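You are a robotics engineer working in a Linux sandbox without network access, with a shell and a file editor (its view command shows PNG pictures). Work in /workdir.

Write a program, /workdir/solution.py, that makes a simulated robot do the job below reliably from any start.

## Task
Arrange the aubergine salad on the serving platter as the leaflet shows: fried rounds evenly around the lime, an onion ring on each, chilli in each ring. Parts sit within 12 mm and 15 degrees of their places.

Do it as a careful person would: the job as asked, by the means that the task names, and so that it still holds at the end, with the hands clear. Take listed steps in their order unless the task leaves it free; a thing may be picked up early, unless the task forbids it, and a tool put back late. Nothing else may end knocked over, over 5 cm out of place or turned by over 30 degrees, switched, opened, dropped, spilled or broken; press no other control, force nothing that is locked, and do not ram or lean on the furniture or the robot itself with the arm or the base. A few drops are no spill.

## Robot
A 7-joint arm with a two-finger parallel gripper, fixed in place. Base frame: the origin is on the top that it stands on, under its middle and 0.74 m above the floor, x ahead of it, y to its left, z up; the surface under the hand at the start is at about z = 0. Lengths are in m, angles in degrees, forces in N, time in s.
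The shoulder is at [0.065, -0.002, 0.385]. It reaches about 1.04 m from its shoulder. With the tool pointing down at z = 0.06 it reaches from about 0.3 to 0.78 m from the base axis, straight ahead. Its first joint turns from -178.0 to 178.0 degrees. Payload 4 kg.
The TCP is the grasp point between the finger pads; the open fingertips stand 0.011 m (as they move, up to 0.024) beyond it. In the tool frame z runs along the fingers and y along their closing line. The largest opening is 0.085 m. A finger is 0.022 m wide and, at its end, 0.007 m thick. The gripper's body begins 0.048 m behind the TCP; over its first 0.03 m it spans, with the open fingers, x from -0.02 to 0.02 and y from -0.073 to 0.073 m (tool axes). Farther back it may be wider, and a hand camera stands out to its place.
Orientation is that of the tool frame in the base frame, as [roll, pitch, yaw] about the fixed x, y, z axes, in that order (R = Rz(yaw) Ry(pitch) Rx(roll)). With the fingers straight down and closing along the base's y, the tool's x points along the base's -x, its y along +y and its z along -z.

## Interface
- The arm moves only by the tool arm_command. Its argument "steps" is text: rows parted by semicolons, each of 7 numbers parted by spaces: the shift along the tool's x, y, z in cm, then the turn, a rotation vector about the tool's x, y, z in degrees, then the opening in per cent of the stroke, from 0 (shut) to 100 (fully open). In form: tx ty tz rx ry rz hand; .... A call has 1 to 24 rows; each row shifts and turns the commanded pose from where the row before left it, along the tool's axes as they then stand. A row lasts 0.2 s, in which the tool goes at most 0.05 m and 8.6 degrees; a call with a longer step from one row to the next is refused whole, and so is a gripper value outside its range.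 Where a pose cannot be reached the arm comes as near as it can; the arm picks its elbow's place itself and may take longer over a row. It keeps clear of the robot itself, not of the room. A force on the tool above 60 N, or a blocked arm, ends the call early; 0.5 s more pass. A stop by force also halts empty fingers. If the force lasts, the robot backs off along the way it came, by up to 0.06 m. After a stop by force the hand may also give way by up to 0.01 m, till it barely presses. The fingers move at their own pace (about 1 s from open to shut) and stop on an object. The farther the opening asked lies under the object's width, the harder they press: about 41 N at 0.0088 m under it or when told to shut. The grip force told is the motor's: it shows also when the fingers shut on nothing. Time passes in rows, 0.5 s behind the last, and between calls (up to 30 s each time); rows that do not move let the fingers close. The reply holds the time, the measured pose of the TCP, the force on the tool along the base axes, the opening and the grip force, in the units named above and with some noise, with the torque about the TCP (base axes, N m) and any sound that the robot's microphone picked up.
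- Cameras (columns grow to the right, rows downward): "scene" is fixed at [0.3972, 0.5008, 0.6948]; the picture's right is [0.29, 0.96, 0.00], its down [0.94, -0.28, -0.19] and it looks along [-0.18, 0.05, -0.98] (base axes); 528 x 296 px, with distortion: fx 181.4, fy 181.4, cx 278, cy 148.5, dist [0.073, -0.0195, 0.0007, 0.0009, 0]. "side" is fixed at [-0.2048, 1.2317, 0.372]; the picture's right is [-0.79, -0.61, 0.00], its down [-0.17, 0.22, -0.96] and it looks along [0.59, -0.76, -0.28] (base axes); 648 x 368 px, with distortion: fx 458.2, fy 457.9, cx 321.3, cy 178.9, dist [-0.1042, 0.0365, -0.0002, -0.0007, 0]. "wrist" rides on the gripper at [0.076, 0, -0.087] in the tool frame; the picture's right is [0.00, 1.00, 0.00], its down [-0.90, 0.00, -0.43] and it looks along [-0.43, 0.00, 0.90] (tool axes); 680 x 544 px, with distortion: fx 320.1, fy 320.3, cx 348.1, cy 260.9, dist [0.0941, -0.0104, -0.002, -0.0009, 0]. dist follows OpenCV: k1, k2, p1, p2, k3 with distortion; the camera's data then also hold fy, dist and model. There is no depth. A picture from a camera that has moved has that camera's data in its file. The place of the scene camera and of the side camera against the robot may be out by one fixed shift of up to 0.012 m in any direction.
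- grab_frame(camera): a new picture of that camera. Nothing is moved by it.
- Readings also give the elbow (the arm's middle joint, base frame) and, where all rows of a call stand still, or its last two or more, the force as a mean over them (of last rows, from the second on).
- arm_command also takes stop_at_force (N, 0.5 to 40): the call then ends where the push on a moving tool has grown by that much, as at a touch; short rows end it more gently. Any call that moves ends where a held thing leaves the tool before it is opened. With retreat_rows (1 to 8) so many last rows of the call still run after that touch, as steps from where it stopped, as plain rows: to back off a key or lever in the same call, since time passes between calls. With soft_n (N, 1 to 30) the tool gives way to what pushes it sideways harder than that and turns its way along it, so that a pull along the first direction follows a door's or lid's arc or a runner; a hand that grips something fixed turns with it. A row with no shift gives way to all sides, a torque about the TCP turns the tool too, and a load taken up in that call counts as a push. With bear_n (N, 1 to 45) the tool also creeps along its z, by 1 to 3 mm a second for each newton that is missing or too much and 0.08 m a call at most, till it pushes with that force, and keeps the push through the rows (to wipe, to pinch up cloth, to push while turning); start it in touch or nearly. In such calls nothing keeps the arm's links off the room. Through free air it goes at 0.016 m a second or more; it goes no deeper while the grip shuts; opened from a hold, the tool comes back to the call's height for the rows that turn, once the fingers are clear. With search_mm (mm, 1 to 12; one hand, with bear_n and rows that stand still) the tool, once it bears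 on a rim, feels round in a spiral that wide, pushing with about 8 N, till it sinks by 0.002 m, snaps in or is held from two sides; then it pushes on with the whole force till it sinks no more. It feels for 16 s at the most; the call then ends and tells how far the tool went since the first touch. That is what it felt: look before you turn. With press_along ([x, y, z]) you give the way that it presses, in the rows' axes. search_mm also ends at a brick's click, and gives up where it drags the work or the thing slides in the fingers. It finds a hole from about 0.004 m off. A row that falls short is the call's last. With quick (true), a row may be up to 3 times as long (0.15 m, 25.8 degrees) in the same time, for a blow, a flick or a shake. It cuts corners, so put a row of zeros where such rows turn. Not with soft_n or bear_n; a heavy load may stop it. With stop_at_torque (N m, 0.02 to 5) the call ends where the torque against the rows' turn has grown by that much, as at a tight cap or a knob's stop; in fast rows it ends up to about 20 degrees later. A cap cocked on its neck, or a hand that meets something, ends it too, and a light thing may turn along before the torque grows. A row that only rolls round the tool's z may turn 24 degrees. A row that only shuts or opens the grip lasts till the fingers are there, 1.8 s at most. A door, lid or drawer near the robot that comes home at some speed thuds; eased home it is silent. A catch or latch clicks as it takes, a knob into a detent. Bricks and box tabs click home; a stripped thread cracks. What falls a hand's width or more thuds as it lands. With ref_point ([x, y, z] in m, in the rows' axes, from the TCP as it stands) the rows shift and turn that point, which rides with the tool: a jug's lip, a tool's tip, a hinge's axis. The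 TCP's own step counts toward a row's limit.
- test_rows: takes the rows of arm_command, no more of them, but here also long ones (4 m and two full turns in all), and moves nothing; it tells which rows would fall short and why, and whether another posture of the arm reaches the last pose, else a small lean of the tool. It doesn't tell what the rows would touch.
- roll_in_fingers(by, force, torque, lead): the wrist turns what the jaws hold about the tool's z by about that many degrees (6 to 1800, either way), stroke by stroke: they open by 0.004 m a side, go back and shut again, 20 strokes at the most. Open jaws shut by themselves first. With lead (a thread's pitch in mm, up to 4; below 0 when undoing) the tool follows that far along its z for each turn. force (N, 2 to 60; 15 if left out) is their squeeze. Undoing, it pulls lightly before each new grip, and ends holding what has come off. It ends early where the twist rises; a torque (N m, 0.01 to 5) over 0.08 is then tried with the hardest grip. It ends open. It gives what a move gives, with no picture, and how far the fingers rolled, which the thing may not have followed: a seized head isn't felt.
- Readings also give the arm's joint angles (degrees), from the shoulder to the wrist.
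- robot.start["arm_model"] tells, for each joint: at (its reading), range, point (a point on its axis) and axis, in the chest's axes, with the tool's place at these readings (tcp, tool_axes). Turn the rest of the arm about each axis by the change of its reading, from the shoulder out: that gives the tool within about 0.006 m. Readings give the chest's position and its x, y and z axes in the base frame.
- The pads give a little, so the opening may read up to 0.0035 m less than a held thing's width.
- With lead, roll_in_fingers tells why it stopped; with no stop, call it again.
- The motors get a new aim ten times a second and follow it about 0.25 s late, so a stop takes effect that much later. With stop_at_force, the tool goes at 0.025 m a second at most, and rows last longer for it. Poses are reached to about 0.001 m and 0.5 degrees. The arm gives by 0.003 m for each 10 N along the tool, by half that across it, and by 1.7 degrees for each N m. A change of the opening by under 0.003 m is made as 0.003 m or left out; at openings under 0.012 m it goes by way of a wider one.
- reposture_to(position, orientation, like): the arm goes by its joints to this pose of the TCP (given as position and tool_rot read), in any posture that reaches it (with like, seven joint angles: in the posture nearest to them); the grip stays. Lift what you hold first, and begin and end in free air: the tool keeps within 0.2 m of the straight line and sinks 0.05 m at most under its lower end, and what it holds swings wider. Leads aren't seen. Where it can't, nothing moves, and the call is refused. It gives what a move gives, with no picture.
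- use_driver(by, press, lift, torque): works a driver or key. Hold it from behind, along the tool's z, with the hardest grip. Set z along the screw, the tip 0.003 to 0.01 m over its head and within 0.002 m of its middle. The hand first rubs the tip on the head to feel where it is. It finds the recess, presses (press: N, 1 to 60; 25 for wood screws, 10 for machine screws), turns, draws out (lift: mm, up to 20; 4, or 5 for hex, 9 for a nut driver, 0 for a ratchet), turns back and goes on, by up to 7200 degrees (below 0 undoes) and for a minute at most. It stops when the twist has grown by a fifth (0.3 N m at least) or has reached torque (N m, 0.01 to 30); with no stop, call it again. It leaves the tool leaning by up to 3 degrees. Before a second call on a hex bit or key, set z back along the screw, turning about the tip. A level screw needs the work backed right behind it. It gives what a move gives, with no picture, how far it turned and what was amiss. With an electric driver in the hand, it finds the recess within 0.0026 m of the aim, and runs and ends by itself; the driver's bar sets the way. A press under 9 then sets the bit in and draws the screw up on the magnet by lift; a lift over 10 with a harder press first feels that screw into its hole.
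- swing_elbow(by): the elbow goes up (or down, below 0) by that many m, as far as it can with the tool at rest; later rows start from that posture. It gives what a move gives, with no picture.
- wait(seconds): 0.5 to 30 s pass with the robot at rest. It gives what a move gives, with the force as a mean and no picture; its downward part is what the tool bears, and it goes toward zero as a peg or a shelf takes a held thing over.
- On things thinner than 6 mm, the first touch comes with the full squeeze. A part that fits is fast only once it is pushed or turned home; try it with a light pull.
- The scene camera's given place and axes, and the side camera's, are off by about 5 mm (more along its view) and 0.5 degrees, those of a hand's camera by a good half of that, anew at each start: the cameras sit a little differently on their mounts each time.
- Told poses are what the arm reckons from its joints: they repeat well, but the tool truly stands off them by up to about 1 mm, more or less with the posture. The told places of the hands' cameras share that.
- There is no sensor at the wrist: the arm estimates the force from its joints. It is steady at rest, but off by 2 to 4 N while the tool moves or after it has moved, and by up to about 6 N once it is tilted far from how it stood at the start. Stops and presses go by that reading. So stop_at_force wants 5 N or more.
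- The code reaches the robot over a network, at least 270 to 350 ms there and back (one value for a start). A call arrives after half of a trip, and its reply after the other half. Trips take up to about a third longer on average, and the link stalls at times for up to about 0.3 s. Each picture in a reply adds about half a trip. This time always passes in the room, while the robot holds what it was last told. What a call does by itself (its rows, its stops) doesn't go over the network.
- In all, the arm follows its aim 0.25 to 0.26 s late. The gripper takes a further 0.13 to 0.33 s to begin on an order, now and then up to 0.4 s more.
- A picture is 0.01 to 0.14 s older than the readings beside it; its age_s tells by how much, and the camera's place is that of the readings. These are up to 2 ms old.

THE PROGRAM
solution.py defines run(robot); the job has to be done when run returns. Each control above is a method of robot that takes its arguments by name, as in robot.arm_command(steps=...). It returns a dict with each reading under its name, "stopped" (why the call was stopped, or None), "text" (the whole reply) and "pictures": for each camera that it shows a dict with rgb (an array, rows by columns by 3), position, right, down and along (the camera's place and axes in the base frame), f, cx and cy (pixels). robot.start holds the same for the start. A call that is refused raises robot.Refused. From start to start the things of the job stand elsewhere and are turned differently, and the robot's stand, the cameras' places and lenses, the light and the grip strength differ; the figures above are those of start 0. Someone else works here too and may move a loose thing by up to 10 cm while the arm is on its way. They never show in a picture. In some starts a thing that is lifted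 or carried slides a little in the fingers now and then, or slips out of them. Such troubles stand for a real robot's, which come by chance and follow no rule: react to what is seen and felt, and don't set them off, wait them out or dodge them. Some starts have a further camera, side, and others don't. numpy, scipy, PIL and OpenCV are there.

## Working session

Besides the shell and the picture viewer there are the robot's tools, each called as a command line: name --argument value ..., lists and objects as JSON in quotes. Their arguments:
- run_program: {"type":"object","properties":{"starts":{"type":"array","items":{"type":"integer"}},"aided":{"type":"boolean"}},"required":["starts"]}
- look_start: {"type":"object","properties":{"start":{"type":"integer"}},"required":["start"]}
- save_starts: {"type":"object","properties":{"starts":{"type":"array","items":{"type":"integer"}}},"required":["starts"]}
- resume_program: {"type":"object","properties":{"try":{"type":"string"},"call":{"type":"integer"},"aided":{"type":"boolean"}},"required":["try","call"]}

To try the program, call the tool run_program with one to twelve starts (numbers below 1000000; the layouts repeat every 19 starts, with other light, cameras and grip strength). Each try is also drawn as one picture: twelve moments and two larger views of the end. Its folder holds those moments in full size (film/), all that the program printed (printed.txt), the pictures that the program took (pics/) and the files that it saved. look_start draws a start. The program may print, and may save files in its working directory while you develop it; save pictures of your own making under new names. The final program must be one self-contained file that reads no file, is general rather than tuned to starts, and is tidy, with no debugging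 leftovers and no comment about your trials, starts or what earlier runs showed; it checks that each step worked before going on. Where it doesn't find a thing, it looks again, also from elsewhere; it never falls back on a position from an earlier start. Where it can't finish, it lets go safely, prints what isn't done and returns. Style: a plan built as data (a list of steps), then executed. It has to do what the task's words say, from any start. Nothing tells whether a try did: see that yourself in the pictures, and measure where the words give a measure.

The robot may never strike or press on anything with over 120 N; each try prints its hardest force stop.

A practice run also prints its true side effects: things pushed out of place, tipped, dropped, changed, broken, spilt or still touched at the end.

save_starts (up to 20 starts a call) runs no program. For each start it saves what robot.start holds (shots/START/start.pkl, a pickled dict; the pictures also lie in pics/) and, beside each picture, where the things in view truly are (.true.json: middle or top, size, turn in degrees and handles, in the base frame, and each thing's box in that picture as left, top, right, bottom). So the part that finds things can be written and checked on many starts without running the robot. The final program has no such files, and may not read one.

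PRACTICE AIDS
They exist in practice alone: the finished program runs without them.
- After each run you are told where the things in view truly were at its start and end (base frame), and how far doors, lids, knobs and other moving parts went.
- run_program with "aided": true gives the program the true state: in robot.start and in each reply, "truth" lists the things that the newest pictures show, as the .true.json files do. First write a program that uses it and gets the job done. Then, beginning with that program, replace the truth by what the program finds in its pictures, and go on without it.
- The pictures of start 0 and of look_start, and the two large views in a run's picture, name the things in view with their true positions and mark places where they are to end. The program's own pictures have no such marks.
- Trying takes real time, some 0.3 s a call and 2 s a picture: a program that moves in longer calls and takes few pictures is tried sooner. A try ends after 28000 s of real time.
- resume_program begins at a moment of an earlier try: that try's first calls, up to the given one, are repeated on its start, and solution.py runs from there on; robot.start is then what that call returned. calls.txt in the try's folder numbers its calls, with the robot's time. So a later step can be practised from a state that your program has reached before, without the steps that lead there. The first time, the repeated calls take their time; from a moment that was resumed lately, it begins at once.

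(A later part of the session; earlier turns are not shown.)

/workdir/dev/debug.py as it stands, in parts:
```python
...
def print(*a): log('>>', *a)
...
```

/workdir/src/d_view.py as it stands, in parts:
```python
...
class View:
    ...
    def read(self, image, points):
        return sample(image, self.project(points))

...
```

```bash
cd /workdir && cat src/d_view.py src/f_relief.py src/g_pieces.py; diff <(cat src/*.py) solution.py; cat dev/replay.py dev/t.sh
```

```text
# ---------------------------------------------------------------- pictures

def sample(image, pixels):
    flat = pixels.reshape(-1, pixels.shape[-2], 2).astype(np.float32)
    return cv2.remap(image, flat, None, cv2.INTER_LINEAR).reshape(pixels.shape[:-1] + image.shape[2:])


def disc(radius):
    size = 2 * int(round(radius)) + 1
    return cv2.getStructuringElement(cv2.MORPH_ELLIPSE, (size, size))


def enclosed(tint):
    """The inside of a tint's patches, with their holes filled."""
    patches = cv2.morphologyEx(np.uint8(tint > 0.4), cv2.MORPH_CLOSE, disc(2))
    outlines, _ = cv2.findContours(patches, cv2.RETR_CCOMP, cv2.CHAIN_APPROX_SIMPLE)
    for outline in outlines:
        if cv2.contourArea(outline) < 8000:
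            cv2.fillPoly(patches, [outline], 1)
    return np.float32(cv2.erode(patches, disc(1)))


def colour_tints(rgb, gains):
    """Soft masks of the things' colours. Redness is zero on grey, white and wood, in light or shade."""
    burnt = ramp(rgb[..., 0], 0.93, 0.99)
    r, g, b = cv2.split(rgb * gains)
    light = (r + g + b) / 3
    redness = (r - 1.7 * g + 0.7 * b) / (light + 0.1)
    yellowness = (g - b) / (light + 0.1)
    warmth = (r - b) / (light + 0.1)
    ridge = cv2.morphologyEx(b, cv2.MORPH_TOPHAT, np.ones((15, 15), np.uint8)) / (b + 0.2)
    fried = ramp(redness, 0.07, 0.19) * ramp(yellowness + 0.3 * ramp(light, 0.3, 0.1), 0.03, 0.12)
    purple = ramp(redness, 0.06, 0.14) * ramp(r - g, 0.02, 0.06) * ramp(yellowness, 0.13, 0.04)
    onion = np.maximum(purple, ramp(ridge, 0.15, 0.3) * ramp(yellowness, 0.22, 0.1))
    green = ramp(-redness - 0.1 * burnt, 0.12, 0.32) * ramp(warmth, -0.03, 0.1)
    gloss = enclosed(fried) * ramp(rgb[..., 0], 0.75, 0.9)
    green = np.maximum(green, enclosed(green) * ramp(light, 0.3, 0.5))
    return {
        "light": light,
        "red": r - g,
        "fried": np.maximum(fried, gloss),
        "onion": onion,
        "onion face": onion * ramp(g / (cv2.dilate(g * (onion > 0.5), np.ones((11, 11), np.uint8)) + 0.05), 0.55, 0.85),
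        "green": green,
        "green face": cv2.morphologyEx(green * ramp(r / (g + 0.01), 0.72, 0.86), cv2.MORPH_OPEN, disc(2)),
        "crimson": ramp(redness - yellowness, 0.03, 0.15) * ramp(light, 0.15, 0.25),
        "teal": ramp(-redness, 0.2, 0.4) * ramp(warmth, 0.05, -0.05),
        "wood": ramp(warmth, 0.22, 0.38) * ramp(abs(redness), 0.22, 0.12) * ramp(light, 0.22, 0.36),
        "yellow": ramp(warmth, 0.05, 0.4),
        "pale": ramp(light, 0.35, 0.6) * ramp(warmth, 0.4, 0.25),
        "counter": ramp(light, 0.5, 0.32) * ramp(np.hypot(redness, warmth), 0.35, 0.2),
    }


class View:
    """A picture and its camera. With an opening it is the hand's, and the fingers are masked."""

    def __init__(self, picture, opening=None, mount=np.zeros(6), gains=LAMPLIGHT_GAINS):
        self.rgb = cv2.GaussianBlur(np.float32(picture["rgb"]) / 255, (0, 0), 0.7)
        self.lens = np.array([[picture["f"], 0, picture["cx"]],
                              [0, picture.get("fy", picture["f"]), picture["cy"]], [0, 0, 1]])
        self.dist = np.array(picture.get("dist", np.zeros(5)), float)
        self.told_place = np.array(picture["position"], float)
        self.told_turn = Rotation.from_matrix(np.column_stack([picture[k] for k in ("right", "down", "along")]))
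        self.set_mount(mount)
        self.balance(gains)
        self.clear = np.ones(self.rgb.shape[:2], np.float32)
        if opening is not None:
            self.mask_fingers(opening)

    def set_mount(self, mount):
        """Applies the camera's shift (m) and turn (rad) on its mount, both in its own axes."""
        self.place = self.told_place + self.told_turn.apply(mount[:3])
        self.axes = (self.told_turn * Rotation.from_rotvec(mount[3:])).as_matrix()

    def mask_fingers(self, opening):
        to_base = self.told_turn.as_matrix() @ CAMERA_AXES.T
        edge = 8 if np.any(self.place != self.told_place) else 32
        for block in finger_blocks(opening) + [PALM]:
            self.hide((block_points(block, 0.02) - CAMERA_PLACE) @ to_base.T + self.told_place, edge)

    def hide(self, points, edge=6):
        """Masks a convex thing that is given by points on it."""
        ahead = points[unit(points - self.place) @ self.axes[:, 2] > 0.45]
        if len(ahead) > 2:
            hull = cv2.convexHull(np.int32(self.project(ahead)))
            cv2.fillConvexPoly(self.clear, hull, 0)
            cv2.polylines(self.clear, [hull], True, 0, edge)

    def project(self, points):
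        local = (points - self.place) @ self.axes
        depth = np.maximum(local[..., 2], 1e-3)
        x, y = local[..., 0] / depth, local[..., 1] / depth
        r2 = np.minimum(x * x + y * y, 4)
        k1, k2, p1, p2, k3 = self.dist
        gain = 1 + r2 * (k1 + r2 * (k2 + r2 * k3))
        bent = np.stack([x * gain + 2 * p1 * x * y + p2 * (r2 + 2 * x * x),
                         y * gain + 2 * p2 * x * y + p1 * (r2 + 2 * y * y)], -1)
        return np.clip(bent * np.diag(self.lens)[:2] + self.lens[:2, 2], -9999, 9999)

    def sees(self, points):
        return sample(self.clear, self.project(points)) > 0.99

    def read(self, image, points):
        return sample(image, self.project(points))

    def tint(self, name):
        """How well each pixel fits the colour of a named thing, from 0 to 1."""
        if self.tints is None:
            self.tints = colour_tints(self.rgb, self.gains)
        return self.tints[name]

    def balance(self, gains):
        self.gains, self.tints = np.float32(gains), None


# ---------------------------------------------------------------- the lie of the land

@dataclass
class Relief:
    """A map of heights, with the middle of its first cell at corner."""
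    corner: np.ndarray
    heights: np.ndarray
    CELL = 0.0015

    @classmethod
    def flat(cls, centre, reach):
        return cls(centre[:2] - reach, np.zeros((round(2 * reach / cls.CELL),) * 2, np.float32))

    def cells(self, points):
        index = np.clip((points[..., :2] - self.corner) / self.CELL + 0.5, 0, len(self.heights) - 1).astype(int)
        return index[..., 0], index[..., 1]

    def at(self, points):
        return self.heights[self.cells(points)]

    def add(self, spot, reach, shape):
        """Adds a thing whose shape gives heights for points in its own frame."""
        (x0, x1), (y0, y1) = self.cells(spot.centre + [[-reach], [reach]])
        x, y = np.mgrid[x0:x1 + 1, y0:y1 + 1] * self.CELL + self.corner[:, None, None]
        window = self.heights[x0:x1 + 1, y0:y1 + 1]
        window[:] = np.maximum(window, shape(spot.to_own(np.stack([x, y, np.zeros_like(x)], -1))))

    def add_round(self, centre, profile):
        self.add(Spot(centre), profile[0][-1], lambda points: np.interp(norm(points), *profile, right=0))

    def with_pieces(self, pieces):
        relief = Relief(self.corner, self.heights.copy())
        for piece in pieces:
            points = piece.to_base(surface_points(piece.kind, 0.001))
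            np.maximum.at(relief.heights, self.cells(points), np.float32(points[:, 2]))
        return relief

    def widened(self, margin):
        return Relief(self.corner, cv2.dilate(self.heights, disc(margin / self.CELL)))


def leaflet_heights(points):
    """A leaflet, which leans back on its foot."""
    x, y = points[..., 0], points[..., 1]
    return np.clip(x * LEAFLET_SLOPE + 0.004, 0, LEAFLET_HEIGHT) * (abs(y) < LEAFLET_WIDTH / 2) * (x < LEAFLET_DEPTH)


@dataclass
class Fixtures:
    """The large things on the counter. The board's x points at the wall, its y away from the press."""
    board: Spot
    platter: Spot
    press: Spot
    basket: Spot
    leaflets: list

    def relief(self):
        relief = Relief.flat(self.board.centre, 0.7)
        relief.add(Spot(np.zeros(3)), 0.3, lambda p: PLINTH_TOP * (beyond_box(p, PLINTH_SIZE) < 0))
        relief.add(self.board, 0.2, lambda p: BOARD_TOP * (beyond_box(p, BOARD_SIZE) < 0))
        relief.add(self.press, 0.12, lambda p: PRESS_TOP * (beyond_box(p, PRESS_SIZE) < 0))
        for post in self.press.to_base(PRESS_POSTS):
            relief.add_round(post, POST_PROFILE)
        relief.add_round(self.platter.centre, PLATTER_PROFILE)
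        if self.basket:
            relief.add_round(self.basket.centre, BASKET_PROFILE)
        for leaflet in self.leaflets:
            relief.add(leaflet, 0.3, leaflet_heights)
        kit = self.board.to_own(self.press.centre)[1]
        wall = max(self.board.to_own(leaflet.centre)[0] for leaflet in self.leaflets) + LEAFLET_DEPTH - 0.01
        relief.add(self.board, 0.7, lambda p: np.interp(kit - p[..., 1], *PRESS_KIT_PROFILE) + (p[..., 0] > wall))
        return relief

    def mask(self, view):
        """Masks what stands tall enough to hide the counter."""
        across, up = np.meshgrid(np.linspace(-0.5, 0.5, 30) * LEAFLET_WIDTH, np.linspace(0, LEAFLET_HEIGHT, 20))
        for leaflet in self.leaflets:
            view.hide(leaflet.to_base(np.stack([up / LEAFLET_SLOPE, across, up], -1).reshape(-1, 3)))
        for post in self.press.to_base(PRESS_POSTS):
            view.hide(post + revolve([(0.007, height) for height in np.linspace(0, POST_PROFILE[1][0], 10)], 8))


# ---------------------------------------------------------------- finding the pieces

@lru_cache(maxsize=None)
def surface_points(kind, spacing):
    corners = np.array([(kind.hole, -kind.half_height), *kind.outline, (kind.hole, kind.half_height)])
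    section = np.vstack([np.linspace(a, b, int(norm(b - a) / spacing) + 2) for a, b in zip(corners, corners[1:])])
    return revolve(np.unique(section, axis=0), int(2 * np.pi * kind.radius / spacing) + 4)


@lru_cache(maxsize=None)
def drawing_circles(kind):
    """The circles of a kind's upper and lower face, of its hole at both ends, and of its body."""
    ends = [(radius, side * kind.half_height) for radius in (kind.face, kind.hole) for side in (1, -1)]
    return revolve(ends + list(kind.outline)).reshape(-1, 24, 3)


@dataclass(eq=False)
class Piece:
    kind: Kind
    centre: np.ndarray
    axis: np.ndarray = field(default_factory=UP.copy)

    @property
    def tilt(self):
        return np.degrees(np.arccos(np.clip(self.axis[2], -1, 1)))

    def to_base(self, points):
        return points @ swing(self.axis).as_matrix().T + self.centre

    def moved(self, shift, turn=np.zeros(3)):
        axis = Rotation.from_rotvec(turn).apply(self.axis)
        return Piece(self.kind, self.centre + shift, -axis if self.kind.two_sided and axis[2] < 0 else axis)

    def settled(self, ground):
        """The piece, lowered or raised till it rests on the ground. What it only abuts doesn't count."""
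        points = self.to_base(surface_points(self.kind, 0.004))
        under = ground.at(points + (self.centre - points) * 0.003 / self.kind.radius)
        return self.moved((under - points[:, 2]).max() * UP)

    def propped(self, ground):
        """Whether there is something under its raised side."""
        points = self.to_base(surface_points(self.kind, 0.004))
        raised = points[(points - self.centre) @ unit(self.axis * [1, 1, 0]) < 0]
        under = ground.at(raised + (raised - self.centre) * 0.003 / self.kind.radius)
        return np.any((under > raised[:, 2] - 0.004) & (under > points[:, 2].min() + 0.002))


class Patch:
    """The part of a view around a piece, against which poses of the piece are tried."""
    DIRECTIONS = np.float32(towards(np.arange(0.0, 360, 15))[:, :2])

    def __init__(self, view, piece, others=()):
        kind, self.view = piece.kind, view
        outline = view.project(piece.to_base(revolve(kind.outline)))
        size = 0.7 * np.ptp(outline, axis=0).max() + 4
        steps = np.linspace(-size, size, min(40, int(2 * size)))
        pixels = (np.dstack(np.meshgrid(steps, steps)) + view.project(piece.centre)).reshape(-1, 2)
        self.reaches = self.DIRECTIONS @ np.float32(pixels.T)
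        self.blur = max(2.5, 1.5 * (steps[1] - steps[0]))
        self.body = sample(view.tint(kind.tint), pixels)
        self.face = sample(view.tint(kind.tint + " face"), pixels) if kind.face else 0 * self.body
        self.weight = sample(view.clear, pixels)
        drawn, _ = self.draw(piece)
        self.area = drawn.sum() + 1e-6
        self.in_sight = self.weight @ drawn / self.area
        for tint in kind.hidden_by:
            self.weight *= 1 - ramp(sample(view.tint(tint), pixels) - self.body, 0, 0.5)
        for other in others:
            if other.kind.tint == kind.tint and apart(other.centre, piece.centre) < 0.08:
                self.weight *= 1 - self.draw(other)[0]

    def cover(self, corners, growth=0.0):
        """How far each pixel is covered by the convex hull of some points in the picture."""
        limits = (corners.reshape(-1, 2) @ self.DIRECTIONS.T).max(0) + growth
        return np.clip(0.5 - (self.reaches - np.float32(limits)[:, None]).max(0) / self.blur, 0, 1)

    def draw(self, piece):
        kind = piece.kind
        circles = self.view.project(piece.to_base(drawing_circles(kind)))
        from_below = int((self.view.place - piece.centre) @ piece.axis < 0)
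        body = self.cover(circles[4:], 0.5)
        face = self.cover(circles[from_below]) if kind.face and (kind.two_sided or not from_below) else 0 * body
        if kind.hole:
            body = body - np.minimum(self.cover(circles[2], -0.5), self.cover(circles[3], -0.5))
            face = face - self.cover(circles[2 + from_below])
        return body, face

    def misfit(self, piece):
        body, face = self.draw(piece)
        return (np.array([body - self.body, face - self.face]) * self.weight).ravel() / np.sqrt(self.area)

    def overlap(self, piece):
        drawn, seen = np.array(self.draw(piece)), np.array([self.body, self.face])
        return (np.minimum(drawn, seen) @ self.weight).sum() / ((np.maximum(drawn, seen) @ self.weight).sum() + 0.02 * self.area)


def misfit(piece, patches):
    return sum(np.square(patch.misfit(piece)).sum() for patch in patches) / len(patches)


def overlap(piece, patches):
    return np.mean([patch.overlap(piece) for patch in patches])


def refine(piece, patches, shifts, turns=np.zeros((0, 3))):
    """Fits a pose to the patches. Shifts and turns (rad) span the ways, and likely amounts, of change."""
    def posed(x):
        return piece.moved(x[:len(shifts)] @ shifts, x[len(shifts):] @ turns)

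    def misses(x):
        trial = posed(x)
        return np.concatenate([12 * patch.misfit(trial) for patch in patches] + [x])

    def slopes(x):
        here = misses(x)
        return np.column_stack([(misses(x + step) - here) / 0.02 for step in 0.02 * np.eye(len(x))])

    return posed(least_squares(misses, np.zeros(len(shifts) + len(turns)), slopes, ftol=0.002, max_nfev=15).x)


def fit_piece(piece, patches, ground):
    """The pose that explains the patches best: level, unless a tilted one does clearly better."""
    kind, sideways = piece.kind, 0.01 * np.eye(3)[:2]
    level = refine(refine(piece, patches, sideways).settled(ground), patches, sideways)
    uneven = np.ptp(ground.at(level.centre + revolve([(kind.radius + 0.004, 0), (kind.radius / 2, 0)]))) > 0.003
    tilts = (20, 40, 65, 90) if uneven else (90,)
    if not kind.two_sided:
        tilts = (20, 50, 90, 170)
    sight = unit(sum(unit(patch.view.place - level.centre) for patch in patches))
    trials = []
    for tilt, way in product(np.radians(tilts), np.arange(0.0, 360, 30)):
        trial = level.moved(0, tilt * towards(way))
        trials.append(trial.moved(sight * (trial.settled(ground).centre - level.centre)[2] / sight[2]))
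    tilted = min(trials, key=lambda trial: misfit(trial, patches))
    turns = swing(tilted.axis).apply(np.eye(3)[:2]) if len(tilts) > 1 else UP[None]
    tilted = refine(tilted, patches, np.diag([0.01, 0.01, 0.001]), 0.3 * turns)
    DBG.append((misfit(level, patches), misfit(tilted, patches), tilted.tilt, uneven))
    doubt = 0 if tilted.tilt > 80 or tilted.propped(ground) else 0.08
    telling = kind.width * np.sin(np.radians(min(tilted.tilt, 90))) > 0.007
    return tilted if telling and misfit(tilted, patches) + doubt < 0.7 * misfit(level, patches) else level


def fit_held(piece, view, closing, others):
    """The pose of a piece that may have slid or swivelled between fingers that close along a line."""
    across = unit(np.cross(closing, view.place - piece.centre))
    shifts = np.array([0.005 * across, 0.001 * closing])
    slid = refine(piece, [Patch(view, piece)], shifts)
    patches = [Patch(view, slid)]
    slid = refine(slid, patches, shifts)
    turned = min((slid.moved(0, angle * closing) for angle in np.radians(np.arange(-75, 91, 15))),
                 key=lambda trial: misfit(trial, patches))
    turned = refine(turned, patches, shifts, 0.3 * closing[None])
    DBG.append((misfit(slid, patches), misfit(turned, patches), np.degrees(np.arccos(min(1, abs(turned.axis @ piece.axis)))), overlap(slid, patches), 1000 * (slid.centre - piece.centre) @ across, 1000 * (slid.centre - piece.centre) @ closing))
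    return turned if misfit(turned, patches) < 0.5 * misfit(slid, patches) - 0.03 else slid


def likely_places(kind, views, grid, ground):
    """Places on the grid where a blot of the kind's colour and size shows, the clearest first."""
    cell = grid[1, 0, 0] - grid[0, 0, 0]
    points = grid + (ground.at(grid) + kind.half_height)[..., None] * UP
    tint, seen = from_above(views, kind.tint, points)
    for other in kind.hidden_by:
        seen *= 1 - ramp(from_above(views, other, points)[0] - tint, 0, 1)
    radius = norm(level_grid((0, 0), cell * round(0.034 / cell), cell, 0))
    on = (radius >= kind.hole) & (radius < kind.radius)
    off = (radius < kind.hole - 0.005) | (abs(radius - kind.radius - 0.007) < 0.003)
    score = mean_under(tint, seen, on) - mean_under(tint, seen, off)
    peaks = (score > 0.22) & (score == cv2.dilate(score, disc(0.7 * kind.radius / cell)))
    return points[peaks][np.argsort(-score[peaks])][:12]


def patches_of(piece, views, others):
    """The piece's patches in the nearest views that show most of it."""
    patches = [Patch(view, piece, others) for view in views if view.sees(piece.centre[None])[0]]
    return sorted((patch for patch in patches if patch.in_sight > 0.6),
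                  key=lambda patch: norm(patch.view.place - piece.centre) / patch.in_sight)[:4]


def find_pieces(views, bare, centre, reach, known=()):
    """The known pieces and all others that the views show within reach of a place, on the relief bare."""
    grid, found = level_grid(centre, reach + 0.03, 0.002, 0), list(known)
    for rank, kind in enumerate(KINDS):
        ground = bare.with_pieces(piece for piece in found if piece.kind in KINDS[:rank])
        for place in likely_places(kind, views, grid, ground):
            taken = any(other.kind.tint == kind.tint and apart(other.centre, place) < other.kind.radius for other in found)
            if taken or apart(place, centre) > reach or bare.at(place) > 0.04:
                continue
            patches = patches_of(Piece(kind, place), views, found)
            if patches and overlap(Piece(kind, place), patches) > 0.15:
                piece = fit_piece(Piece(kind, place), patches, ground)
                piece.dbg = DBG[-1], [patch.overlap(piece) for patch in patches]
                if overlap(piece, patches) > 0.45:
                    found.append(piece)
    return found
DBG=[]

1515a1516,1529
> def run(robot):
>     job=Job(robot);a=job.arm;a.go_home(0)
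>     def show(t):print(t,np.round(a.reading['joint angles']).astype(int).tolist(),round(a.reading['elbow'][2],2),round(a.reading['time_s']))
>     def go(out,tw,lean):
>         ax=tool_axes(tw,lean);p=at_height(SHOULDER+out*towards(0.)+HAND_LENGTH*ax[:,2],.22)
>         try:job.travel(Pose(p,float(tw),float(lean)))
>         except Snag as e:print(e)
>         show((out,tw,lean))
>     def up():
>         p=a.place;a.reading=robot.swing_elbow(by=.5);show(f' up {norm(a.place-p)*1000:.0f}')
>     for q in [(.3,0,30),(.3,-45,35),(.35,-90,40),(.4,-135,45),(.35,-70,30),(.3,0,55),(.3,60,45),(.4,120,45),(.4,60,20),(.45,0,10)]:
>         go(*q);up()
>     print(a.reading['text'][:150])
>     for q in [(.4,-135,0),(.4,-135,45),(.4,-135,0),(.4,0,0),(.4,90,0),(.4,90,45),(.4,90,-35),(.4,90,0),(.4,0,0)]:go(*q)

import pickle,time,glob,sys,os
np.set_printoptions(precision=2,suppress=True,linewidth=200)
def kind_of(t):
    return {'lime half':LIME,'fried aubergine round':ROUND,'red onion ring':RING,'green chilli piece':CHILLI}.get(t['name'])
class Run:
    def __init__(s,d):
        s.name=d;D=pickle.load(open(f'runs/{d}/dbg.pkl','rb'));s.snaps=D['snaps'];s.upd=D['upd'];s.held=D.get('held',[])
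    def state(s,i):
        u=[u for u in s.upd if u['views'][0]<=i] or s.upd[:1]
        return u[-1]
    def fix(s,u):
        sp=lambda x:x and Spot(*x);f=u['fix']
        return Fixtures(*map(sp,f[:4]),[sp(l) for l in f[4]])
    def pic(s,i):
        p=dict(s.snaps[i]['pic']);p['rgb']=cv2.imdecode(p['rgb'],1)[...,::-1];return p
    def view(s,i):
        u=s.state(i);v=View(s.pic(i),s.snaps[i]['reading']['grip_width'],u['mount'],u['gains']);s.fix(u).mask(v);return v
    def pieces(s,u): return [Piece(KINDS[k],c,a) for k,c,a in u['pieces']]
    def truth(s,ids): return list({tuple(t['centre']):t for i in ids for t in s.snaps[i]['truth'] or [] if kind_of(t)}.values())
    def show(s,i,pieces=(),tint=None):
        v=s.view(i);im=np.ascontiguousarray(np.uint8(np.clip(v.rgb*v.gains,0,1)*255)[...,::-1])
        if tint: im=np.ascontiguousarray(np.uint8(np.dstack([v.tint(t) for t in tint])*255))
        im[cv2.morphologyEx(v.clear,cv2.MORPH_GRADIENT,np.ones((2,2)))>0]=(255,255,0)
        for p in pieces:
            for c in v.project(p.to_base(drawing_circles(p.kind)))[[4,-1]]: cv2.polylines(im,[np.int32(c*8)],True,(255,0,0),1,cv2.LINE_AA,3)
        cv2.putText(im,f'{s.name} {i}',(5,20),0,.6,(0,255,255),2);return im
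def sheet(ims,n=3,f='out/a.png',k=1):
    ims=list(ims)
    while len(ims)%n: ims.append(ims[0]*0)
    cv2.imwrite(f,cv2.resize(np.vstack([np.hstack(ims[i:i+n]) for i in range(0,len(ims),n)]),None,fx=k,fy=k,interpolation=cv2.INTER_AREA))
#!/bin/bash
cd /workdir; f=out/t_$$.py; (cat src/*.py dev/replay.py; cat) > $f; OMP_NUM_THREADS=1 python -u $f; rm $f
```

```bash
cd /workdir && cat src/e_fixtures.py; sed -i 's/by=.5/by=.4/' solution.py
```

```text
# ---------------------------------------------------------------- finding the large things

def from_above(views, tint, grid):
    """A tint laid onto a level grid and averaged over the views, and where any of them sees."""
    seen = [view.sees(grid) for view in views]
    total = sum(view.read(view.tint(tint), grid) * mask for view, mask in zip(views, seen))
    return np.float32(total / np.maximum(sum(seen), 1)), np.float32(np.any(seen, axis=0))


def mean_under(image, seen, stencil, least=0.5):
    """The mean of what is seen under a stencil, for each place of the stencil."""
    stencil = np.float32(stencil) / stencil.sum()
    total, share = (cv2.filter2D(layer, -1, stencil, borderType=cv2.BORDER_CONSTANT) for layer in (image * seen, seen))
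    return total / np.maximum(share, least)


def beyond_box(points, size):
    """How far points lie outside a rectangle about the origin; below zero inside."""
    return (np.abs(points[..., :2]) - np.array(size) / 2).max(-1)


def best_match(views, grid, pattern, yaws):
    """The spot that best fits a pattern, and how well. A pattern gives (tint, region) pairs for points."""
    cell = grid[1, 0, 0] - grid[0, 0, 0]
    stencil = level_grid((0, 0), cell * round(0.24 / cell), cell, 0)
    layers = {tint: from_above(views, tint, grid) for tint, _ in pattern(stencil)}
    found = []
    for yaw in yaws:
        regions = pattern(Spot(np.zeros(3), yaw).to_own(stencil))
        score = np.prod([mean_under(*layers[tint], region) for tint, region in regions], axis=0)
        peak = np.unravel_index(score.argmax(), score.shape)
        found.append((Spot(at_height(grid[peak], 0), float(yaw)), score[peak]))
    return max(found, key=lambda match: match[1])


def island(tint, beyond, border):
    """The pattern of a shape with bare counter around it."""
    return (tint, beyond < 0), ("counter", (beyond > 0) & (beyond < border))


def spot_board(views):
    """The cutting board's rough spot, its yaw known only up to quarter turns."""
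    grid = level_grid((0.3, 0), 1.0, 0.008, BOARD_TOP)
    board, score = best_match(views, grid, lambda p: island("wood", beyond_box(p, (0.272, 0.272)), 0.028), range(0, 90, 3))
    return board if score > 0.25 else None


def turned_to(board, yaw):
    """The board's spot, turned by quarter turns to be nearest to this yaw."""
    return Spot(board.centre, yaw + wrap(board.yaw - yaw, 90))


def white_balance(views, board):
    """The gains that give the board its true colour."""
    grid = board.to_base(level_grid((0, 0), 0.12, 0.005, BOARD_TOP))
    return BOARD_COLOUR / np.median(np.vstack([view.read(view.rgb, grid)[view.sees(grid)] for view in views[:4]]), 0)


def find_press(views, board):
    grid = level_grid(board.centre, 0.5, 0.003, PRESS_TOP)
    press, score = best_match(views, grid, lambda p: island("teal", beyond_box(p, PRESS_SIZE), 0.012),
                              board.yaw + np.arange(-90, 90, 3))
    return press if score > 0.25 else None


def find_leaflets(views, board):
    """The middle of each leaflet's foot, found by the corner that faces the gap between them."""
    leaflets = []
    for side in (1, -1):
        def corner_pattern(points, side=side):
            x, y = points[..., 0], points[..., 1] * side
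            sheet, front = (x > 0) & (x < 0.01), (x < 0) & (x > -0.01)
            return (("pale", sheet & (y > 0)), ("pale", sheet & (y > 0) & (y < 0.02)), ("counter", front & (y > 0)),
                    ("counter", (abs(x) < 0.007) & (y < 0) & (y > -0.02)))

        grid = level_grid(board.to_base([0.18, -0.13 + 0.22 * side, 0]), 0.24, 0.003, 0.004)
        corner, score = best_match(views, grid, corner_pattern, board.yaw + np.arange(-10, 11))
        if score > 0.3:
            leaflets.append(Spot(corner.to_base([0, side * LEAFLET_WIDTH / 2, 0]), corner.yaw))
    return leaflets


def circle(centre, radius, height):
    """Points on a level circle and their outward directions."""
    outward = towards(np.arange(0.0, 360, 3))
    return at_height(centre, height) + radius * outward, outward


def board_edge(board):
    """Points on the board's upper edge and their outward directions."""
    outward = towards(np.repeat([0.0, 90, 180, 270], 30))
    along = np.tile(np.linspace(-0.45, 0.45, 30), 4)[:, None] * np.cross(UP, outward)
    points = (outward / 2 + along) * [*BOARD_SIZE, 0] + (BOARD_TOP - 0.0015) * UP
    return board.to_base(points), outward @ board.axes().T


def trace(view, tint, line, reach, ridge):
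    """Follows a ridge or a falling edge near a line. Gives a function: a line's misses, in mm."""
    points, outward = line
    step, along = 0.0004, np.cross(UP, outward)
    offsets = np.arange(-reach, reach, step)
    across = points[:, None] + offsets[:, None] * outward[:, None]
    profile = sum(view.read(view.tint(tint), across + shift * along[:, None]) for shift in np.linspace(-0.003, 0.003, 5))
    response = -ndimage.gaussian_filter1d(profile, 4 if ridge else 2, order=2 if ridge else 1, mode="nearest")
    best = response[:, 1:-1].argmax(1) + 1
    before, peak, after = (response[np.arange(len(best)), best + k] for k in (-1, 0, 1))
    offset = offsets[best] + step * np.clip((before - after) / np.minimum(before - 2 * peak + after, -1e-9) / 2, -1, 1)
    good = view.sees(across).all(1) & (ridge | (((view.place - points) * outward).sum(1) < 0))
    if good.any():
        good &= peak > 0.4 * np.percentile(peak[good], 75)
    pixels = view.project(points + offset[:, None] * outward)
    tangents = view.project(points + 0.001 * along) - view.project(points)
    normals = tangents[:, ::-1] * [1, -1] / (norm(tangents)[:, None] ** 2 + 1e-9)
    return lambda moved: ((view.project(moved[0]) - pixels) * normals).sum(1)[good]


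def fit_circle(views, tint, centre, rim):
    """The middle of a ridge-like circle near centre, or None where too little of it is found."""
    for reach in (0.008, 0.005):
        traces = [trace(view, tint, circle(centre, *rim), reach, True) for view in views]

        def misses(xy, traces=traces):
            return np.concatenate([found(circle(xy, *rim)) for found in traces])

        if len(misses(centre)) < 12:
            return None
        centre = at_height(least_squares(misses, centre[:2], loss="cauchy", f_scale=2, x_scale=0.002).x, 0)
    return centre


def find_basket(views, board):
    grid = level_grid(board.centre, 0.45, 0.003, BASKET_RIM[1])
    basket, score = best_match(views, grid, lambda p: island("wood", norm(p) - BASKET_PROFILE[0][-1], 0.015), [0])
    if score < 0.35:
        return None
    centre = fit_circle(views, "light", basket.centre, BASKET_RIM)
    return basket if centre is None else Spot(centre)


def refind_platter(views, near):
    """The platter's middle, by the red band on its rim, if it is within a few millimetres of near."""
    centre = fit_circle(views, "red", near, PLATTER_BAND)
    if centre is None:
        return None
    band, seen = from_above(views, "crimson", circle(centre, *PLATTER_BAND)[0])
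    return centre if band.sum() > 0.25 * seen.sum() else None


def find_platter(views, near, reach):
    grid = level_grid(near, reach + 0.14, 0.003, PLATTER_BAND[1])
    band, seen = from_above(views, "crimson", grid)
    off = abs(norm(level_grid((0, 0), 0.135, 0.003, 0)) - PLATTER_BAND[0])
    score = mean_under(band, seen, off < 0.003, 0.25) - mean_under(band, seen, (off > 0.006) & (off < 0.015), 0.25)
    return refind_platter(views, grid[np.unravel_index(score.argmax(), score.shape)])


def platter_yaw(views, centre):
    """The platter's turn, by the three unevenly spaced white panels in its yellow rim."""
    angles = np.arange(0, 360, 0.5)
    rim = centre + np.linspace(0.098, 0.113, 8)[:, None, None] * towards(angles) + 0.018 * UP
    yellow, seen = from_above(views, "yellow", rim)
    yellow = np.where(seen > 0, yellow, np.median(yellow[seen > 0])).mean(0)
    off = abs(wrap(angles[:, None] - PLATTER_PANELS)).min(1)
    pattern = (off < 14) - 2.0 * (off < 7)
    return angles[np.argmax([yellow @ np.roll(pattern, k) for k in range(len(angles))])]


def calibrate(views, board, platter):
    """Fits the camera's mount, the board and the platter's middle to all views at once."""
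    def lines(x):
        return board_edge(Spot(x[6:8], np.degrees(x[8]))), circle(x[9:], *PLATTER_BAND)

    def misses(x, traces):
        edge, band = lines(x)
        parts = [x[:6] / np.repeat([0.003, 0.005], 3)]
        for view, (on_edge, on_band) in zip(views, traces):
            view.set_mount(x[:6])
            parts += [on_edge(edge), on_band(band)]
        return np.concatenate(parts)

    x = np.r_[np.zeros(6), board.centre[:2], np.radians(board.yaw), platter[:2]]
    for reach in (0.022, 0.008, 0.005):
        edge, band = lines(x)
        for view in views:
            view.set_mount(x[:6])
        traces = [(trace(view, "light", edge, reach, False), trace(view, "red", band, 0.008, True)) for view in views]
        x = least_squares(misses, x, args=(traces,), loss="cauchy", x_scale=0.003).x
    return x[:6], Spot(at_height(x[6:8], 0), np.degrees(x[8])), at_height(x[9:], 0)
```

run_program --starts '[17]' --aided true

```text
start 17: the program ran to its end; ended at 86 s after 34 calls; force stops 0; side effects: none; picture: runs/011_start17/film.png
truly, at the start (base frame, m): serving platter middle [0.665, 0.184, 0.011], turned -135.0 degrees; lime half middle [0.458, -0.157, 0.023], turned -45.0 degrees; fried aubergine round middle [0.391, 0.057, 0.019], turned 64.0 degrees; red onion ring middle [0.333, -0.022, 0.017], turned -93.0 degrees; green chilli piece middle [0.509, -0.311, 0.007], turned -108.0 degrees; fried aubergine round middle [0.535, 0.048, 0.019], turned -136.0 degrees; red onion ring middle [0.593, -0.272, 0.005], turned 14.0 degrees; green chilli piece middle [0.446, 0.036, 0.019], turned -57.0 degrees; fried aubergine round middle [0.344, 0.159, 0.007], turned -49.0 degrees; red onion ring middle [0.573, -0.037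, 0.017], turned 69.0 degrees; green chilli piece middle [0.305, -0.081, 0.007], turned -132.0 degrees; fried aubergine round middle [0.545, -0.151, 0.013], turned -164.0 degrees; red onion ring middle [0.256, 0.187, 0.005], turned -44.0 degrees; green chilli piece middle [0.314, -0.11, 0.007], turned 82.0 degrees; fried aubergine round middle [0.474, 0.231, 0.007], turned -145.0 degrees; red onion ring middle [0.417, -0.04, 0.017], turned 91.0 degrees
truly, at the end (base frame, m): serving platter middle [0.665, 0.184, 0.011], turned -135.0 degrees; lime half middle [0.458, -0.157, 0.023], turned -45.0 degrees; fried aubergine round middle [0.391, 0.057, 0.019], turned 64.0 degrees; red onion ring middle [0.333, -0.022, 0.017], turned -93.0 degrees; green chilli piece middle [0.509, -0.311, 0.007], turned -108.0 degrees; fried aubergine round middle [0.535, 0.048, 0.019], turned -136.0 degrees; red onion ring middle [0.593, -0.272, 0.005], turned 14.0 degrees; green chilli piece middle [0.446, 0.036, 0.019], turned -57.0 degrees; fried aubergine round middle [0.344, 0.159, 0.007], turned -49.0 degrees; red onion ring middle [0.573, -0.037, 0.017], turned 69.0 degrees; green chilli piece middle [0.305, -0.081, 0.007], turned -132.0 degrees; fried aubergine round middle [0.545, -0.151, 0.013], turned -164.0 degrees; red onion ring middle [0.256, 0.187, 0.005], turned -44.0 degrees; green chilli piece middle [0.314, -0.11, 0.007], turned 82.0 degrees; fried aubergine round middle [0.474, 0.231, 0.007], turned -145.0 degrees; red onion ring middle [0.417, -0.04, 0.017], turned 91.0 degrees
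(0.3, 0, 30) [0, 23, 0, 131, 3, -4, -2] 0.77 13
 up 0 [0, 23, 0, 131, 3, -4, -2] 0.77 14
(0.3, -45, 35) [33, 31, 45, 133, -27, -4, -15] 0.74 17
 up 0 [18, 26, 24, 133, -75, -14, 34] 0.76 20
(0.35, -90, 40) [17, 33, 24, 125, -126, -35, 45] 0.74 22
 up 0 [8, 32, 11, 125, -120, -40, 39] 0.74 24
(0.4, -135, 45) [7, 38, 10, 116, -151, -63, 26] 0.72 26
 up 0 [7, 38, 10, 116, -151, -63, 26] 0.72 28
(0.35, -70, 30) [0, 27, 0, 123, -121, -33, 59] 0.76 31
 up 0 [0, 27, 0, 123, -121, -33, 59] 0.76 32
(0.3, 0, 55) [-14, 41, -19, 134, -10, -50, 16] 0.7 36
 up 0 [-8, 40, -11, 134, -5, -49, 9] 0.71 37
(0.3, 60, 45) [-31, 40, -42, 133, 56, -16, 4] 0.71 40
 up 1 [-15, 34, -19, 133, 71, -29, -14] 0.74 42
(0.4, 120, 45) [-11, 39, -15, 115, 144, -57, -34] 0.71 45
 up 0 [1, 38, 2, 115, 136, -63, -26] 0.72 47
(0.4, 60, 20) [17, 29, 23, 113, 132, -40, -80] 0.75 50
 up 0 [17, 29, 23, 113, 132, -40, -80] 0.75 51
(0.45, 0, 10) [32, 40, 50, 103, 136, -48, -142] 0.71 54
 up 0 [19, 34, 28, 102, 154, -40, -157] 0.73 56
time_s: 56.1
position: [0.5641, -0.0003, 0.2196]
tool_rot: [-179.9, -9.8, 0.2]
contact_force: [-0.6, 2.2, -2.1]
wrist_torque: [-0.32, -0.05, 0.0]
grip
the arm fell short
(0.4, -135, 0) [39, 92, 123, 108, 99, -117, -175] 0.37 61
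the arm fell short
(0.4, -135, 45) [39, 93, 125, 109, 100, -118, -175] 0.36 63
the arm fell short
(0.4, -135, 0) [39, 93, 125, 110, 100, -118, -175] 0.36 65
(0.4, 0, 0) [48, 71, 103, 113, 112, -94, -112] 0.51 69
(0.4, 90, 0) [49, 61, 92, 112, 118, -81, -29] 0.59 72
(0.4, 90, 45) [42, 57, 68, 116, 94, -99, -25] 0.61 75
(0.4, 90, -35) [47, 77, 98, 116, 118, -59, -23] 0.47 79
(0.4, 90, 0) [49, 61, 92, 112, 118, -81, -29] 0.58 82
(0.4, 0, 0) [48, 72, 103, 113, 112, -95, -112] 0.51 85
```

```bash
cd /workdir && python - <<'P'
import re,glob,collections
D=collections.defaultdict(list)
for f in sorted(glob.glob('runs/00[89]*/log.txt')):
    t=open(f).read();row=collections.defaultdict(list)
    for b in re.split(r'\n(?=\[\d+ t)',t)[1:]:
        m=re.findall(r'w ([\d.]+) F ([\d.]+)',b)
        if m:
            w,F=map(float,m[0]);k='chilli' if w<20 else 'ring' if w<39 else 'lime' if w<43 else 'round'
            row[k].append(f'{w}/{F}')
    print(f)
    for k,v in row.items():print('  ',k,*v[:8])
P
grep -h '!!' runs/00[89]*/log.txt | cut -c1-150 | sed 's/!! [0-9]*//' | cut -c1-70 | sort | uniq -c; grep -h -A1 'changed by as much' runs/00[89]*/log.txt | grep lower | cut -c1-120
```

```text
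runs/008_start0/log.txt
   lime 40.7/4.3
   round 44.7/4.6 44.7/5.8 45.1/5.8 45.6/6.6 46.0/8.8 45.6/7.5
   ring 36.7/7.0 36.7/6.2 36.3/5.6 36.7/4.5 36.7/8.3 36.7/7.8
   chilli 13.2/8.1 12.8/8.0 13.2/8.0 13.2/7.9 13.2/7.7
runs/009_start1/log.txt
   lime 40.8/3.4
   round 44.7/4.5 45.6/2.8 45.9/3.6 45.3/5.2 45.6/4.8
   ring 37.2/6.1 36.9/3.4 36.9/5.0 36.9/4.3 36.9/3.7
   chilli 13.5/7.0 12.9/5.1 13.2/4.9 13.2/4.9 12.9/5.0 13.5/6.2 12.9/5.6
runs/009_start10/log.txt
   lime 40.8/3.8
   round 45.6/3.4 45.3/2.7 45.6/4.0 45.6/3.6 45.6/4.1
   ring 36.9/7.9 36.3/6.2 35.7/4.2 36.9/5.4 36.3/6.1
   chilli 13.2/9.6 13.2/8.2 13.2/9.4 13.2/9.3 13.2/9.3
runs/009_start11/log.txt
   lime 41.0/4.0
   round 45.2/5.8 46.0/4.6 45.6/3.1 46.0/3.9 45.6/3.7
   ring 34.3/5.4 36.7/5.9 36.7/6.3 37.1/4.7 37.1/5.9 37.1/5.7 37.1/5.4 33.9/6.1
   chilli 13.3/7.6 13.3/8.4 13.3/5.9 12.9/6.2 12.9/6.2 12.9/6.1 12.9/5.9 13.3/8.8
runs/009_start17/log.txt
   lime 40.7/3.6
   round 45.2/6.3 45.2/6.6 46.0/2.7 45.2/3.2 46.4/3.6
   ring 35.7/5.0 36.9/6.0 36.9/4.9 37.2/6.5 36.9/6.6
   chilli 13.7/6.3 12.9/5.2 13.3/5.2 12.9/5.5
runs/009_start2/log.txt
   lime 41.0/3.9
   round 45.6/4.0 44.9/5.0 44.9/5.2 45.6/3.1 45.6/3.7
   ring 36.3/6.1 36.7/6.9 36.7/4.8 37.1/5.2 36.7/7.7
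   chilli 13.3/8.8 13.3/6.9 13.3/7.3 12.9/7.3 13.3/5.0 13.3/6.3
runs/009_start3/log.txt
   ring 38.4/28.3 35.6/6.2 36.9/6.8 36.9/7.3 36.9/5.9 36.9/8.1
   round 46.0/4.1 45.2/6.1 45.6/3.6 45.6/5.5 46.0/4.8
   chilli 13.2/6.9 12.8/6.2 13.2/8.2 13.2/6.4 13.6/7.8
runs/009_start5/log.txt
   lime 40.8/3.1
   round 46.1/3.7 44.9/4.7 45.1/5.3 45.6/3.2 45.1/2.0
   ring 37.2/6.1 37.2/5.5 37.2/4.7 36.7/4.8 36.0/3.5 37.2/5.2
   chilli 13.7/6.0 13.2/5.2 13.7/6.3 13.2/6.5 13.2/5.0 12.5/5.9 13.2/7.3
runs/009_start7/log.txt
   lime 40.3/4.2
   round 45.4/6.2 45.1/3.8 45.4/4.1 45.4/4.3 45.4/4.9
   ring 36.8/5.5 35.5/6.5 34.6/6.0 35.5/6.2 36.8/7.1
   chilli 12.8/9.4 12.8/6.5 11.5/7.0 12.8/7.0 13.1/9.2
      1      arm_command stopped in row 10: the force on the tool changed by a
      1      arm_command stopped in row 11: the held thing left the tool; the 
      2      arm_command stopped in row 13: the force on the tool changed by a
      1      arm_command stopped in row 14: the held thing left the tool; the 
     13      arm_command stopped in row 2: the held thing left the tool; the c
      1      arm_command stopped in row 7: the force on the tool changed by as
      1      arm_command stopped in row 7: the held thing left the tool; the c
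    lower lean 45 tw 0 z 49.3 err [-0.2 -0.7 12.9] F [0.7, 2.9, 1.0]
    lower lean 25 tw -0 z 50.1 err [-0.1 -0.8 24.7] F [0.3, 2.0, 0.4]
    lower lean 50 tw -0 z 28.1 err [ 0.2  0.5 -0.9] F [-1.0, 2.5, 2.7]
    lower lean 0 tw -91 z 42.2 err [0.  0.4 1.9] F [1.6, 0.1, 3.0]
```

```bash
cd /workdir && cat dev/virt.py dev/load7.py; head -c 1500 runs/009_start2/calls.txt
```

```text
H0=Pose(UP,0.,0.)
def desc(c): 
    return f"cost {c.cost:.1f} lean {c.pose.lean:.0f} tw {c.pose.twist:.0f} op {c.opening*1000:.0f}" if c else 'NONE'
def virt(F,P,verbose=True):
    bare=F.relief();pl=F.platter
    slots=sorted([pl.to_base(CIRCLE_RADIUS*towards(float(a))) for a in CIRCLE_ANGLES],key=lambda p:-apart(p,SHOULDER))
    steps=[(LIME,pl.centre,.006)]+[(k,p,z) for k,z in((ROUND,.006),(RING,.021),(CHILLI,.021)) for p in slots]
    done=[];line=''
    for kind,place,z in steps:
        for it in range(4):
            out=unit(place-pl.centre) if kind is ROUND else np.zeros(3);sh=np.array([0,.003]) if kind is ROUND else np.zeros(1)
            goal=Goal(at_height(place,z)+sh[:,None]*out,(sh/.003)**2,True)
            best,bp=Choice(),None
            for p in [p for p in P if p.kind is kind]:
                room=Room(bare.with_pieces([q for q in P+done if q is not p]),H0,[])
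                c=choose_transfer(p,goal,room,best.cost)
                if c<best:best,bp,br=c,p,room
            direct=best.cost
            if best.cost>11 and it==0 or not best:
                best=Choice()
                for p in [p for p in P if p.kind is kind]:
                    rel=bare.with_pieces([q for q in P+done if q is not p]);room=Room(rel,H0,[]);g=spare_places(kind,F.board,rel)
                    c=choose_transfer(p,g,room,best.cost)
                    if c<best:best,bp,br,goal=c,p,room,g
            if not best: print('  STUCK',kind.name,[(F.board.to_own(p.centre),p.tilt) for p in P if p.kind is kind]);break
            held=squared_up(best.pose.held(bp));put=choose_put(held,goal,br);q=put.pose.holding(held)
            rel=bare.with_pieces([q for q in P+done if q is not bp]);drop=(q.centre-q.settled(rel).centre)[2]
            line+=f' {kind.name[0]}{best.cost:.1f}/{best.pose.lean:.0f}'+('' if goal.final else '*')
            if verbose and (best.cost>7 or not goal.final):print('  ',kind.name,'final' if goal.final else f'STAGE({direct:.1f})',F.board.to_own(bp.centre),'tilt %.0f'%bp.tilt,desc(best),'grip %.1f'%grip_cost(bp,best.pose),'| put',desc(put),'drop %.1f tilt %.0f'%(drop*1000,q.tilt))
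            P.remove(bp);q=q.moved(0)
            if q.tilt<kind.topples:q=Piece(kind,q.centre)
            (done if goal.final else P).append(q.settled(rel))
            if goal.final:break
    print(line)
import pickle,time
np.set_printoptions(precision=2,suppress=True,linewidth=200)
C=pickle.load(open('out/cal7.pkl','rb'))
def load7(s):
    x=C[s];P=pickle.load(open(f'runs/007_start{s}/snaps.pkl','rb'));vs=[View(p['pictures']['wrist'],.085,x[:6]) for p in P]
    b=Spot(at_height(x[6:8],0),np.degrees(x[8]));G=b.to_base(level_grid((0,0),.12,.005,.012))
    g=BOARD_COLOUR/np.median(np.vstack([v.read(v.rgb,G)[v.sees(G)] for v in vs[:4]]),0)
    for v in vs:v.balance(g)
    return vs,b,list({tuple(t['centre']):t for p in P for t in p['truth']}.values()),x
import os
def kind_of(t):
    return {'lime half':LIME,'fried aubergine round':ROUND,'red onion ring':RING,'green chilli piece':CHILLI}.get(t['name'])
def fixtures7(s,vs,b,x):
    f=f'out/fix7_{s}.pkl'
    if not os.path.exists(f):
        pl=at_height(x[9:11],0)
        pickle.dump(Fixtures(b,Spot(pl,platter_yaw(vs,pl)),find_press(vs,b),find_basket(vs,b),find_leaflets(vs,b)),open(f,'wb'))
    return pickle.load(open(f,'rb'))
def report(found,T,b,all=False):
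    T=[t for t in T if kind_of(t)];used=set();E=[]
    for p in found:
        c=[(norm(p.centre-t['centre']),i) for i,t in enumerate(T) if kind_of(t) is p.kind]
        d,i=min(c) if c else (1,0)
        dbg=f"{np.round(p.dbg[0],2)} {np.round(p.dbg[1],2)}" if hasattr(p,'dbg') else ''
        if d>.012 or i in used: print('  EXTRA',p.kind.name,np.round(b.to_own(p.centre),3).tolist(),round(p.tilt),dbg);continue
        used.add(i);tt=T[i]['tilt'];tt=min(tt,180-tt) if p.kind.two_sided else tt;E.append(d)
        if all or d>.003 or abs(tt-p.tilt)>7 or tt>7 or np.median(p.dbg[1])<.6: print('  ',p.kind.name,np.round((p.centre-T[i]['centre'])*1000,1),'tilt',round(p.tilt),tt,dbg)
    print('  mean err',np.round(np.mean(E)*1000,1),'n',len(E))
    return [t for i,t in enumerate(T) if i not in used]
1 6.1 s arm_command
2 14.7 s reposture_to
3 16.7 s arm_command
4 17.0 s grab_frame
5 20.1 s arm_command
6 20.6 s grab_frame
7 24.5 s arm_command
8 24.8 s grab_frame
9 28.4 s arm_command
10 28.8 s grab_frame
11 32.1 s arm_command
12 32.5 s grab_frame
13 35.7 s arm_command
14 36.1 s grab_frame
15 38.8 s arm_command
16 39.2 s grab_frame
17 42.8 s arm_command
18 43.1 s grab_frame
19 64.9 s arm_command
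20 65.3 s grab_frame
21 67.4 s arm_command
22 69.7 s arm_command
23 70.1 s grab_frame
24 74.4 s arm_command
25 77.0 s arm_command
26 79.4 s arm_command
27 79.8 s grab_frame
28 84.2 s arm_command
29 84.5 s grab_frame
30 88.3 s arm_command
31 90.2 s arm_command
32 92.4 s arm_command
33 95.3 s arm_command
34 97.2 s arm_command
35 97.5 s grab_frame
36 100.3 s arm_command
37 100.7 s grab_frame
38 107.6 s arm_command
39 107.9 s grab_frame
40 110.0 s arm_command
41 112.0 s arm_command
42 112.4 s grab_frame
43 116.8 s arm_command
44 118.5 s arm_command
45 120.8 s arm_command
46 121.2 s grab_frame
47 124.2 s arm_command
48 124.6 s grab_frame
49 128.4 s arm_command
50 130.1 s arm_command
51 132.5 s arm_command
52 135.2 s arm_command
53 137.1 s arm_command
54 137.4 s grab_frame
55 140.2 s arm_command
56 140.6 s grab_frame
57 147.2 s arm_command
58 147.6 s grab_frame
59 149.5 s arm_command
60 151.6 s arm_command
61 152.0 s grab_frame
62 156.9 s arm_command
63 158.6 s arm_command
64 160.3 s arm_command
65 162.0 s arm_command
66 164.4 s arm_command
67 164.8 s grab_frame
68 167.8 s arm_command
69 
```

```bash
cd /workdir && python - <<'P'
import pickle,glob
for s in range(0,38,3):
    d=pickle.load(open(f'shots/{s}/start.pkl','rb'));print(s,d['joint angles'],d['position'],list(d['pictures']))
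P
sed -n 2,12p runs/009_start3/log.txt | cut -c1-260; grep -B8 -A2 'nothing is between' runs/009_start2/log.txt | cut -c1-260
```

```text
0 [63.4, 19.7, -5.3, 94.5, 1.9, 65.8, 111.0] [0.224, 0.395, 0.3437] ['scene', 'wrist', 'side']
3 [38.5, 35.0, -4.6, 72.0, 2.7, 73.1, 137.0] [0.4672, 0.3558, 0.3288] ['scene', 'wrist', 'side']
6 [55.1, 30.3, 1.0, 80.4, -0.5, 69.3, 125.9] [0.3531, 0.4128, 0.3268] ['scene', 'wrist', 'side']
9 [23.4, 33.9, 45.3, 89.5, -25.5, 67.3, -153.0] [0.5421, -0.0378, 0.2981] ['scene', 'wrist', 'side']
12 [62.8, 32.2, -0.9, 80.6, 0.5, 67.1, 116.3] [0.2892, 0.4603, 0.3093] ['scene', 'wrist', 'side']
15 [59.3, 29.8, 8.2, 79.8, -4.3, 70.6, 129.2] [0.3542, 0.4119, 0.3356] ['scene', 'wrist', 'side']
18 [64.6, 21.6, -6.7, 94.4, 2.7, 64.1, 108.1] [0.2118, 0.4084, 0.3298] ['scene', 'wrist', 'side']
21 [49.5, 18.0, -5.9, 99.3, 2.0, 62.8, 123.8] [0.2987, 0.3308, 0.3325] ['scene', 'wrist', 'side']
24 [-0.2, 31.3, -37.0, 90.2, 20.1, 65.3, 138.7] [0.4864, 0.1866, 0.3077] ['scene', 'wrist', 'side']
27 [68.6, 33.1, 0.1, 80.2, -0.1, 66.7, 111.8] [0.2489, 0.4828, 0.3029] ['scene', 'wrist', 'side']
30 [-32.9, 41.0, -56.2, 87.4, 35.3, 70.5, 151.4] [0.5436, -0.0065, 0.296] ['scene', 'wrist', 'side']
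33 [-6.6, 37.9, -40.2, 84.3, 25.5, 67.1, 142.5] [0.5395, 0.146, 0.2901] ['scene', 'wrist', 'side']
36 [-34.7, 31.1, 8.8, 95.0, -5.6, 54.3, -134.4] [0.4195, -0.306, 0.2512] ['scene', 'wrist', 'side']
[18 t40] lime half in the middle: lime[81, -73, 23]t0 direct cost 1.9 lean 10 tw 0 z 44.7
    lower lean 10 tw 0 z 44.7 err [ 0.   0.1 -0. ] F [-0.9, -0.7, 0.2]
    !! 25 arm_command stopped in row 2: the held thing left the tool; the commanded pose is now the measured one None [-0.6, -1.2, 0.7]
    held p10 [0.06 0.06 0.9  0.89 0.07 0.4 ] w 38.4 F 28.3
    held p11 [ 0.07  0.07  1.06  0.88 -0.08 -0.03] w 38.4 F 28.6
    lower lean 10 tw -0 z 40.1 err [ 0.7  0.2 -0.5] F [-0.8, -0.3, 1.1]
[37 t97] fried round at 162 degrees: fried[-194, 127, 8]t0 direct cost 2.3 lean 25 tw 62 z 26.9
    lower lean 25 tw 62 z 26.9 err [0.5 0.3 0.3] F [-0.8, 0.1, 0.0]
    held p16 [ 0.01  0.01  0.88  0.94 -0.78  0.94] w 46.0 F 4.1
    held p17 [ 0.02  0.02 11.83  0.93  0.92 -0.11] w 46.0 F 4.3
    lower lean 25 tw -0 z 34.4 err [-0.7  0.  -0.7] F [1.0, -0.7, 0.0]
    held p77 [ 0.27  0.27  0.12  0.59 -0.37  0.49] w 13.3 F 8.6
    lower lean 40 tw -0 z 59.4 err [-0.6  0.2 -0.2] F [1.7, -3.0, -1.3]
    u24 [78, 79] gone chilli[17, 340, 36]t0 new chilli[15, 342, 28]t17[ 0.12  0.07 16.54][0.88 0.84]
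[254 t581] chilli piece at 162 degrees: onion[18, 341, 26]t0 ASIDE cost 2.8 lean 30 tw 0 z 48.9
    u26 [82, 83] gone chilli[15, 342, 28]t13 new chilli[15, 341, 27]t0[ 0.13  0.41 90.  ][0.83 0.82]
    lower lean 30 tw 0 z 48.9 err [0.5 0.6 0.9] F [3.1, -2.9, 1.0]
    !! 261 arm_command stopped in row 2: the held thing left the tool; the commanded pose is now the measured one None [2.8, -3.0, 1.0]
    !! 263 arm_command stopped in row 2: the held thing left the tool; the commanded pose is now the measured one None [2.9, -3.0, 1.0]
>> Trying again: nothing is between the fingers.
[276 t628] chilli piece at 234 degrees: chilli[-54, 103, 19]t0 direct cost 8.4 lean 20 tw 36 z 41.4
    lower lean 20 tw 36 z 41.4 err [ 0.3 -0.6  0.2] F [1.0, -2.4, 0.2]
```

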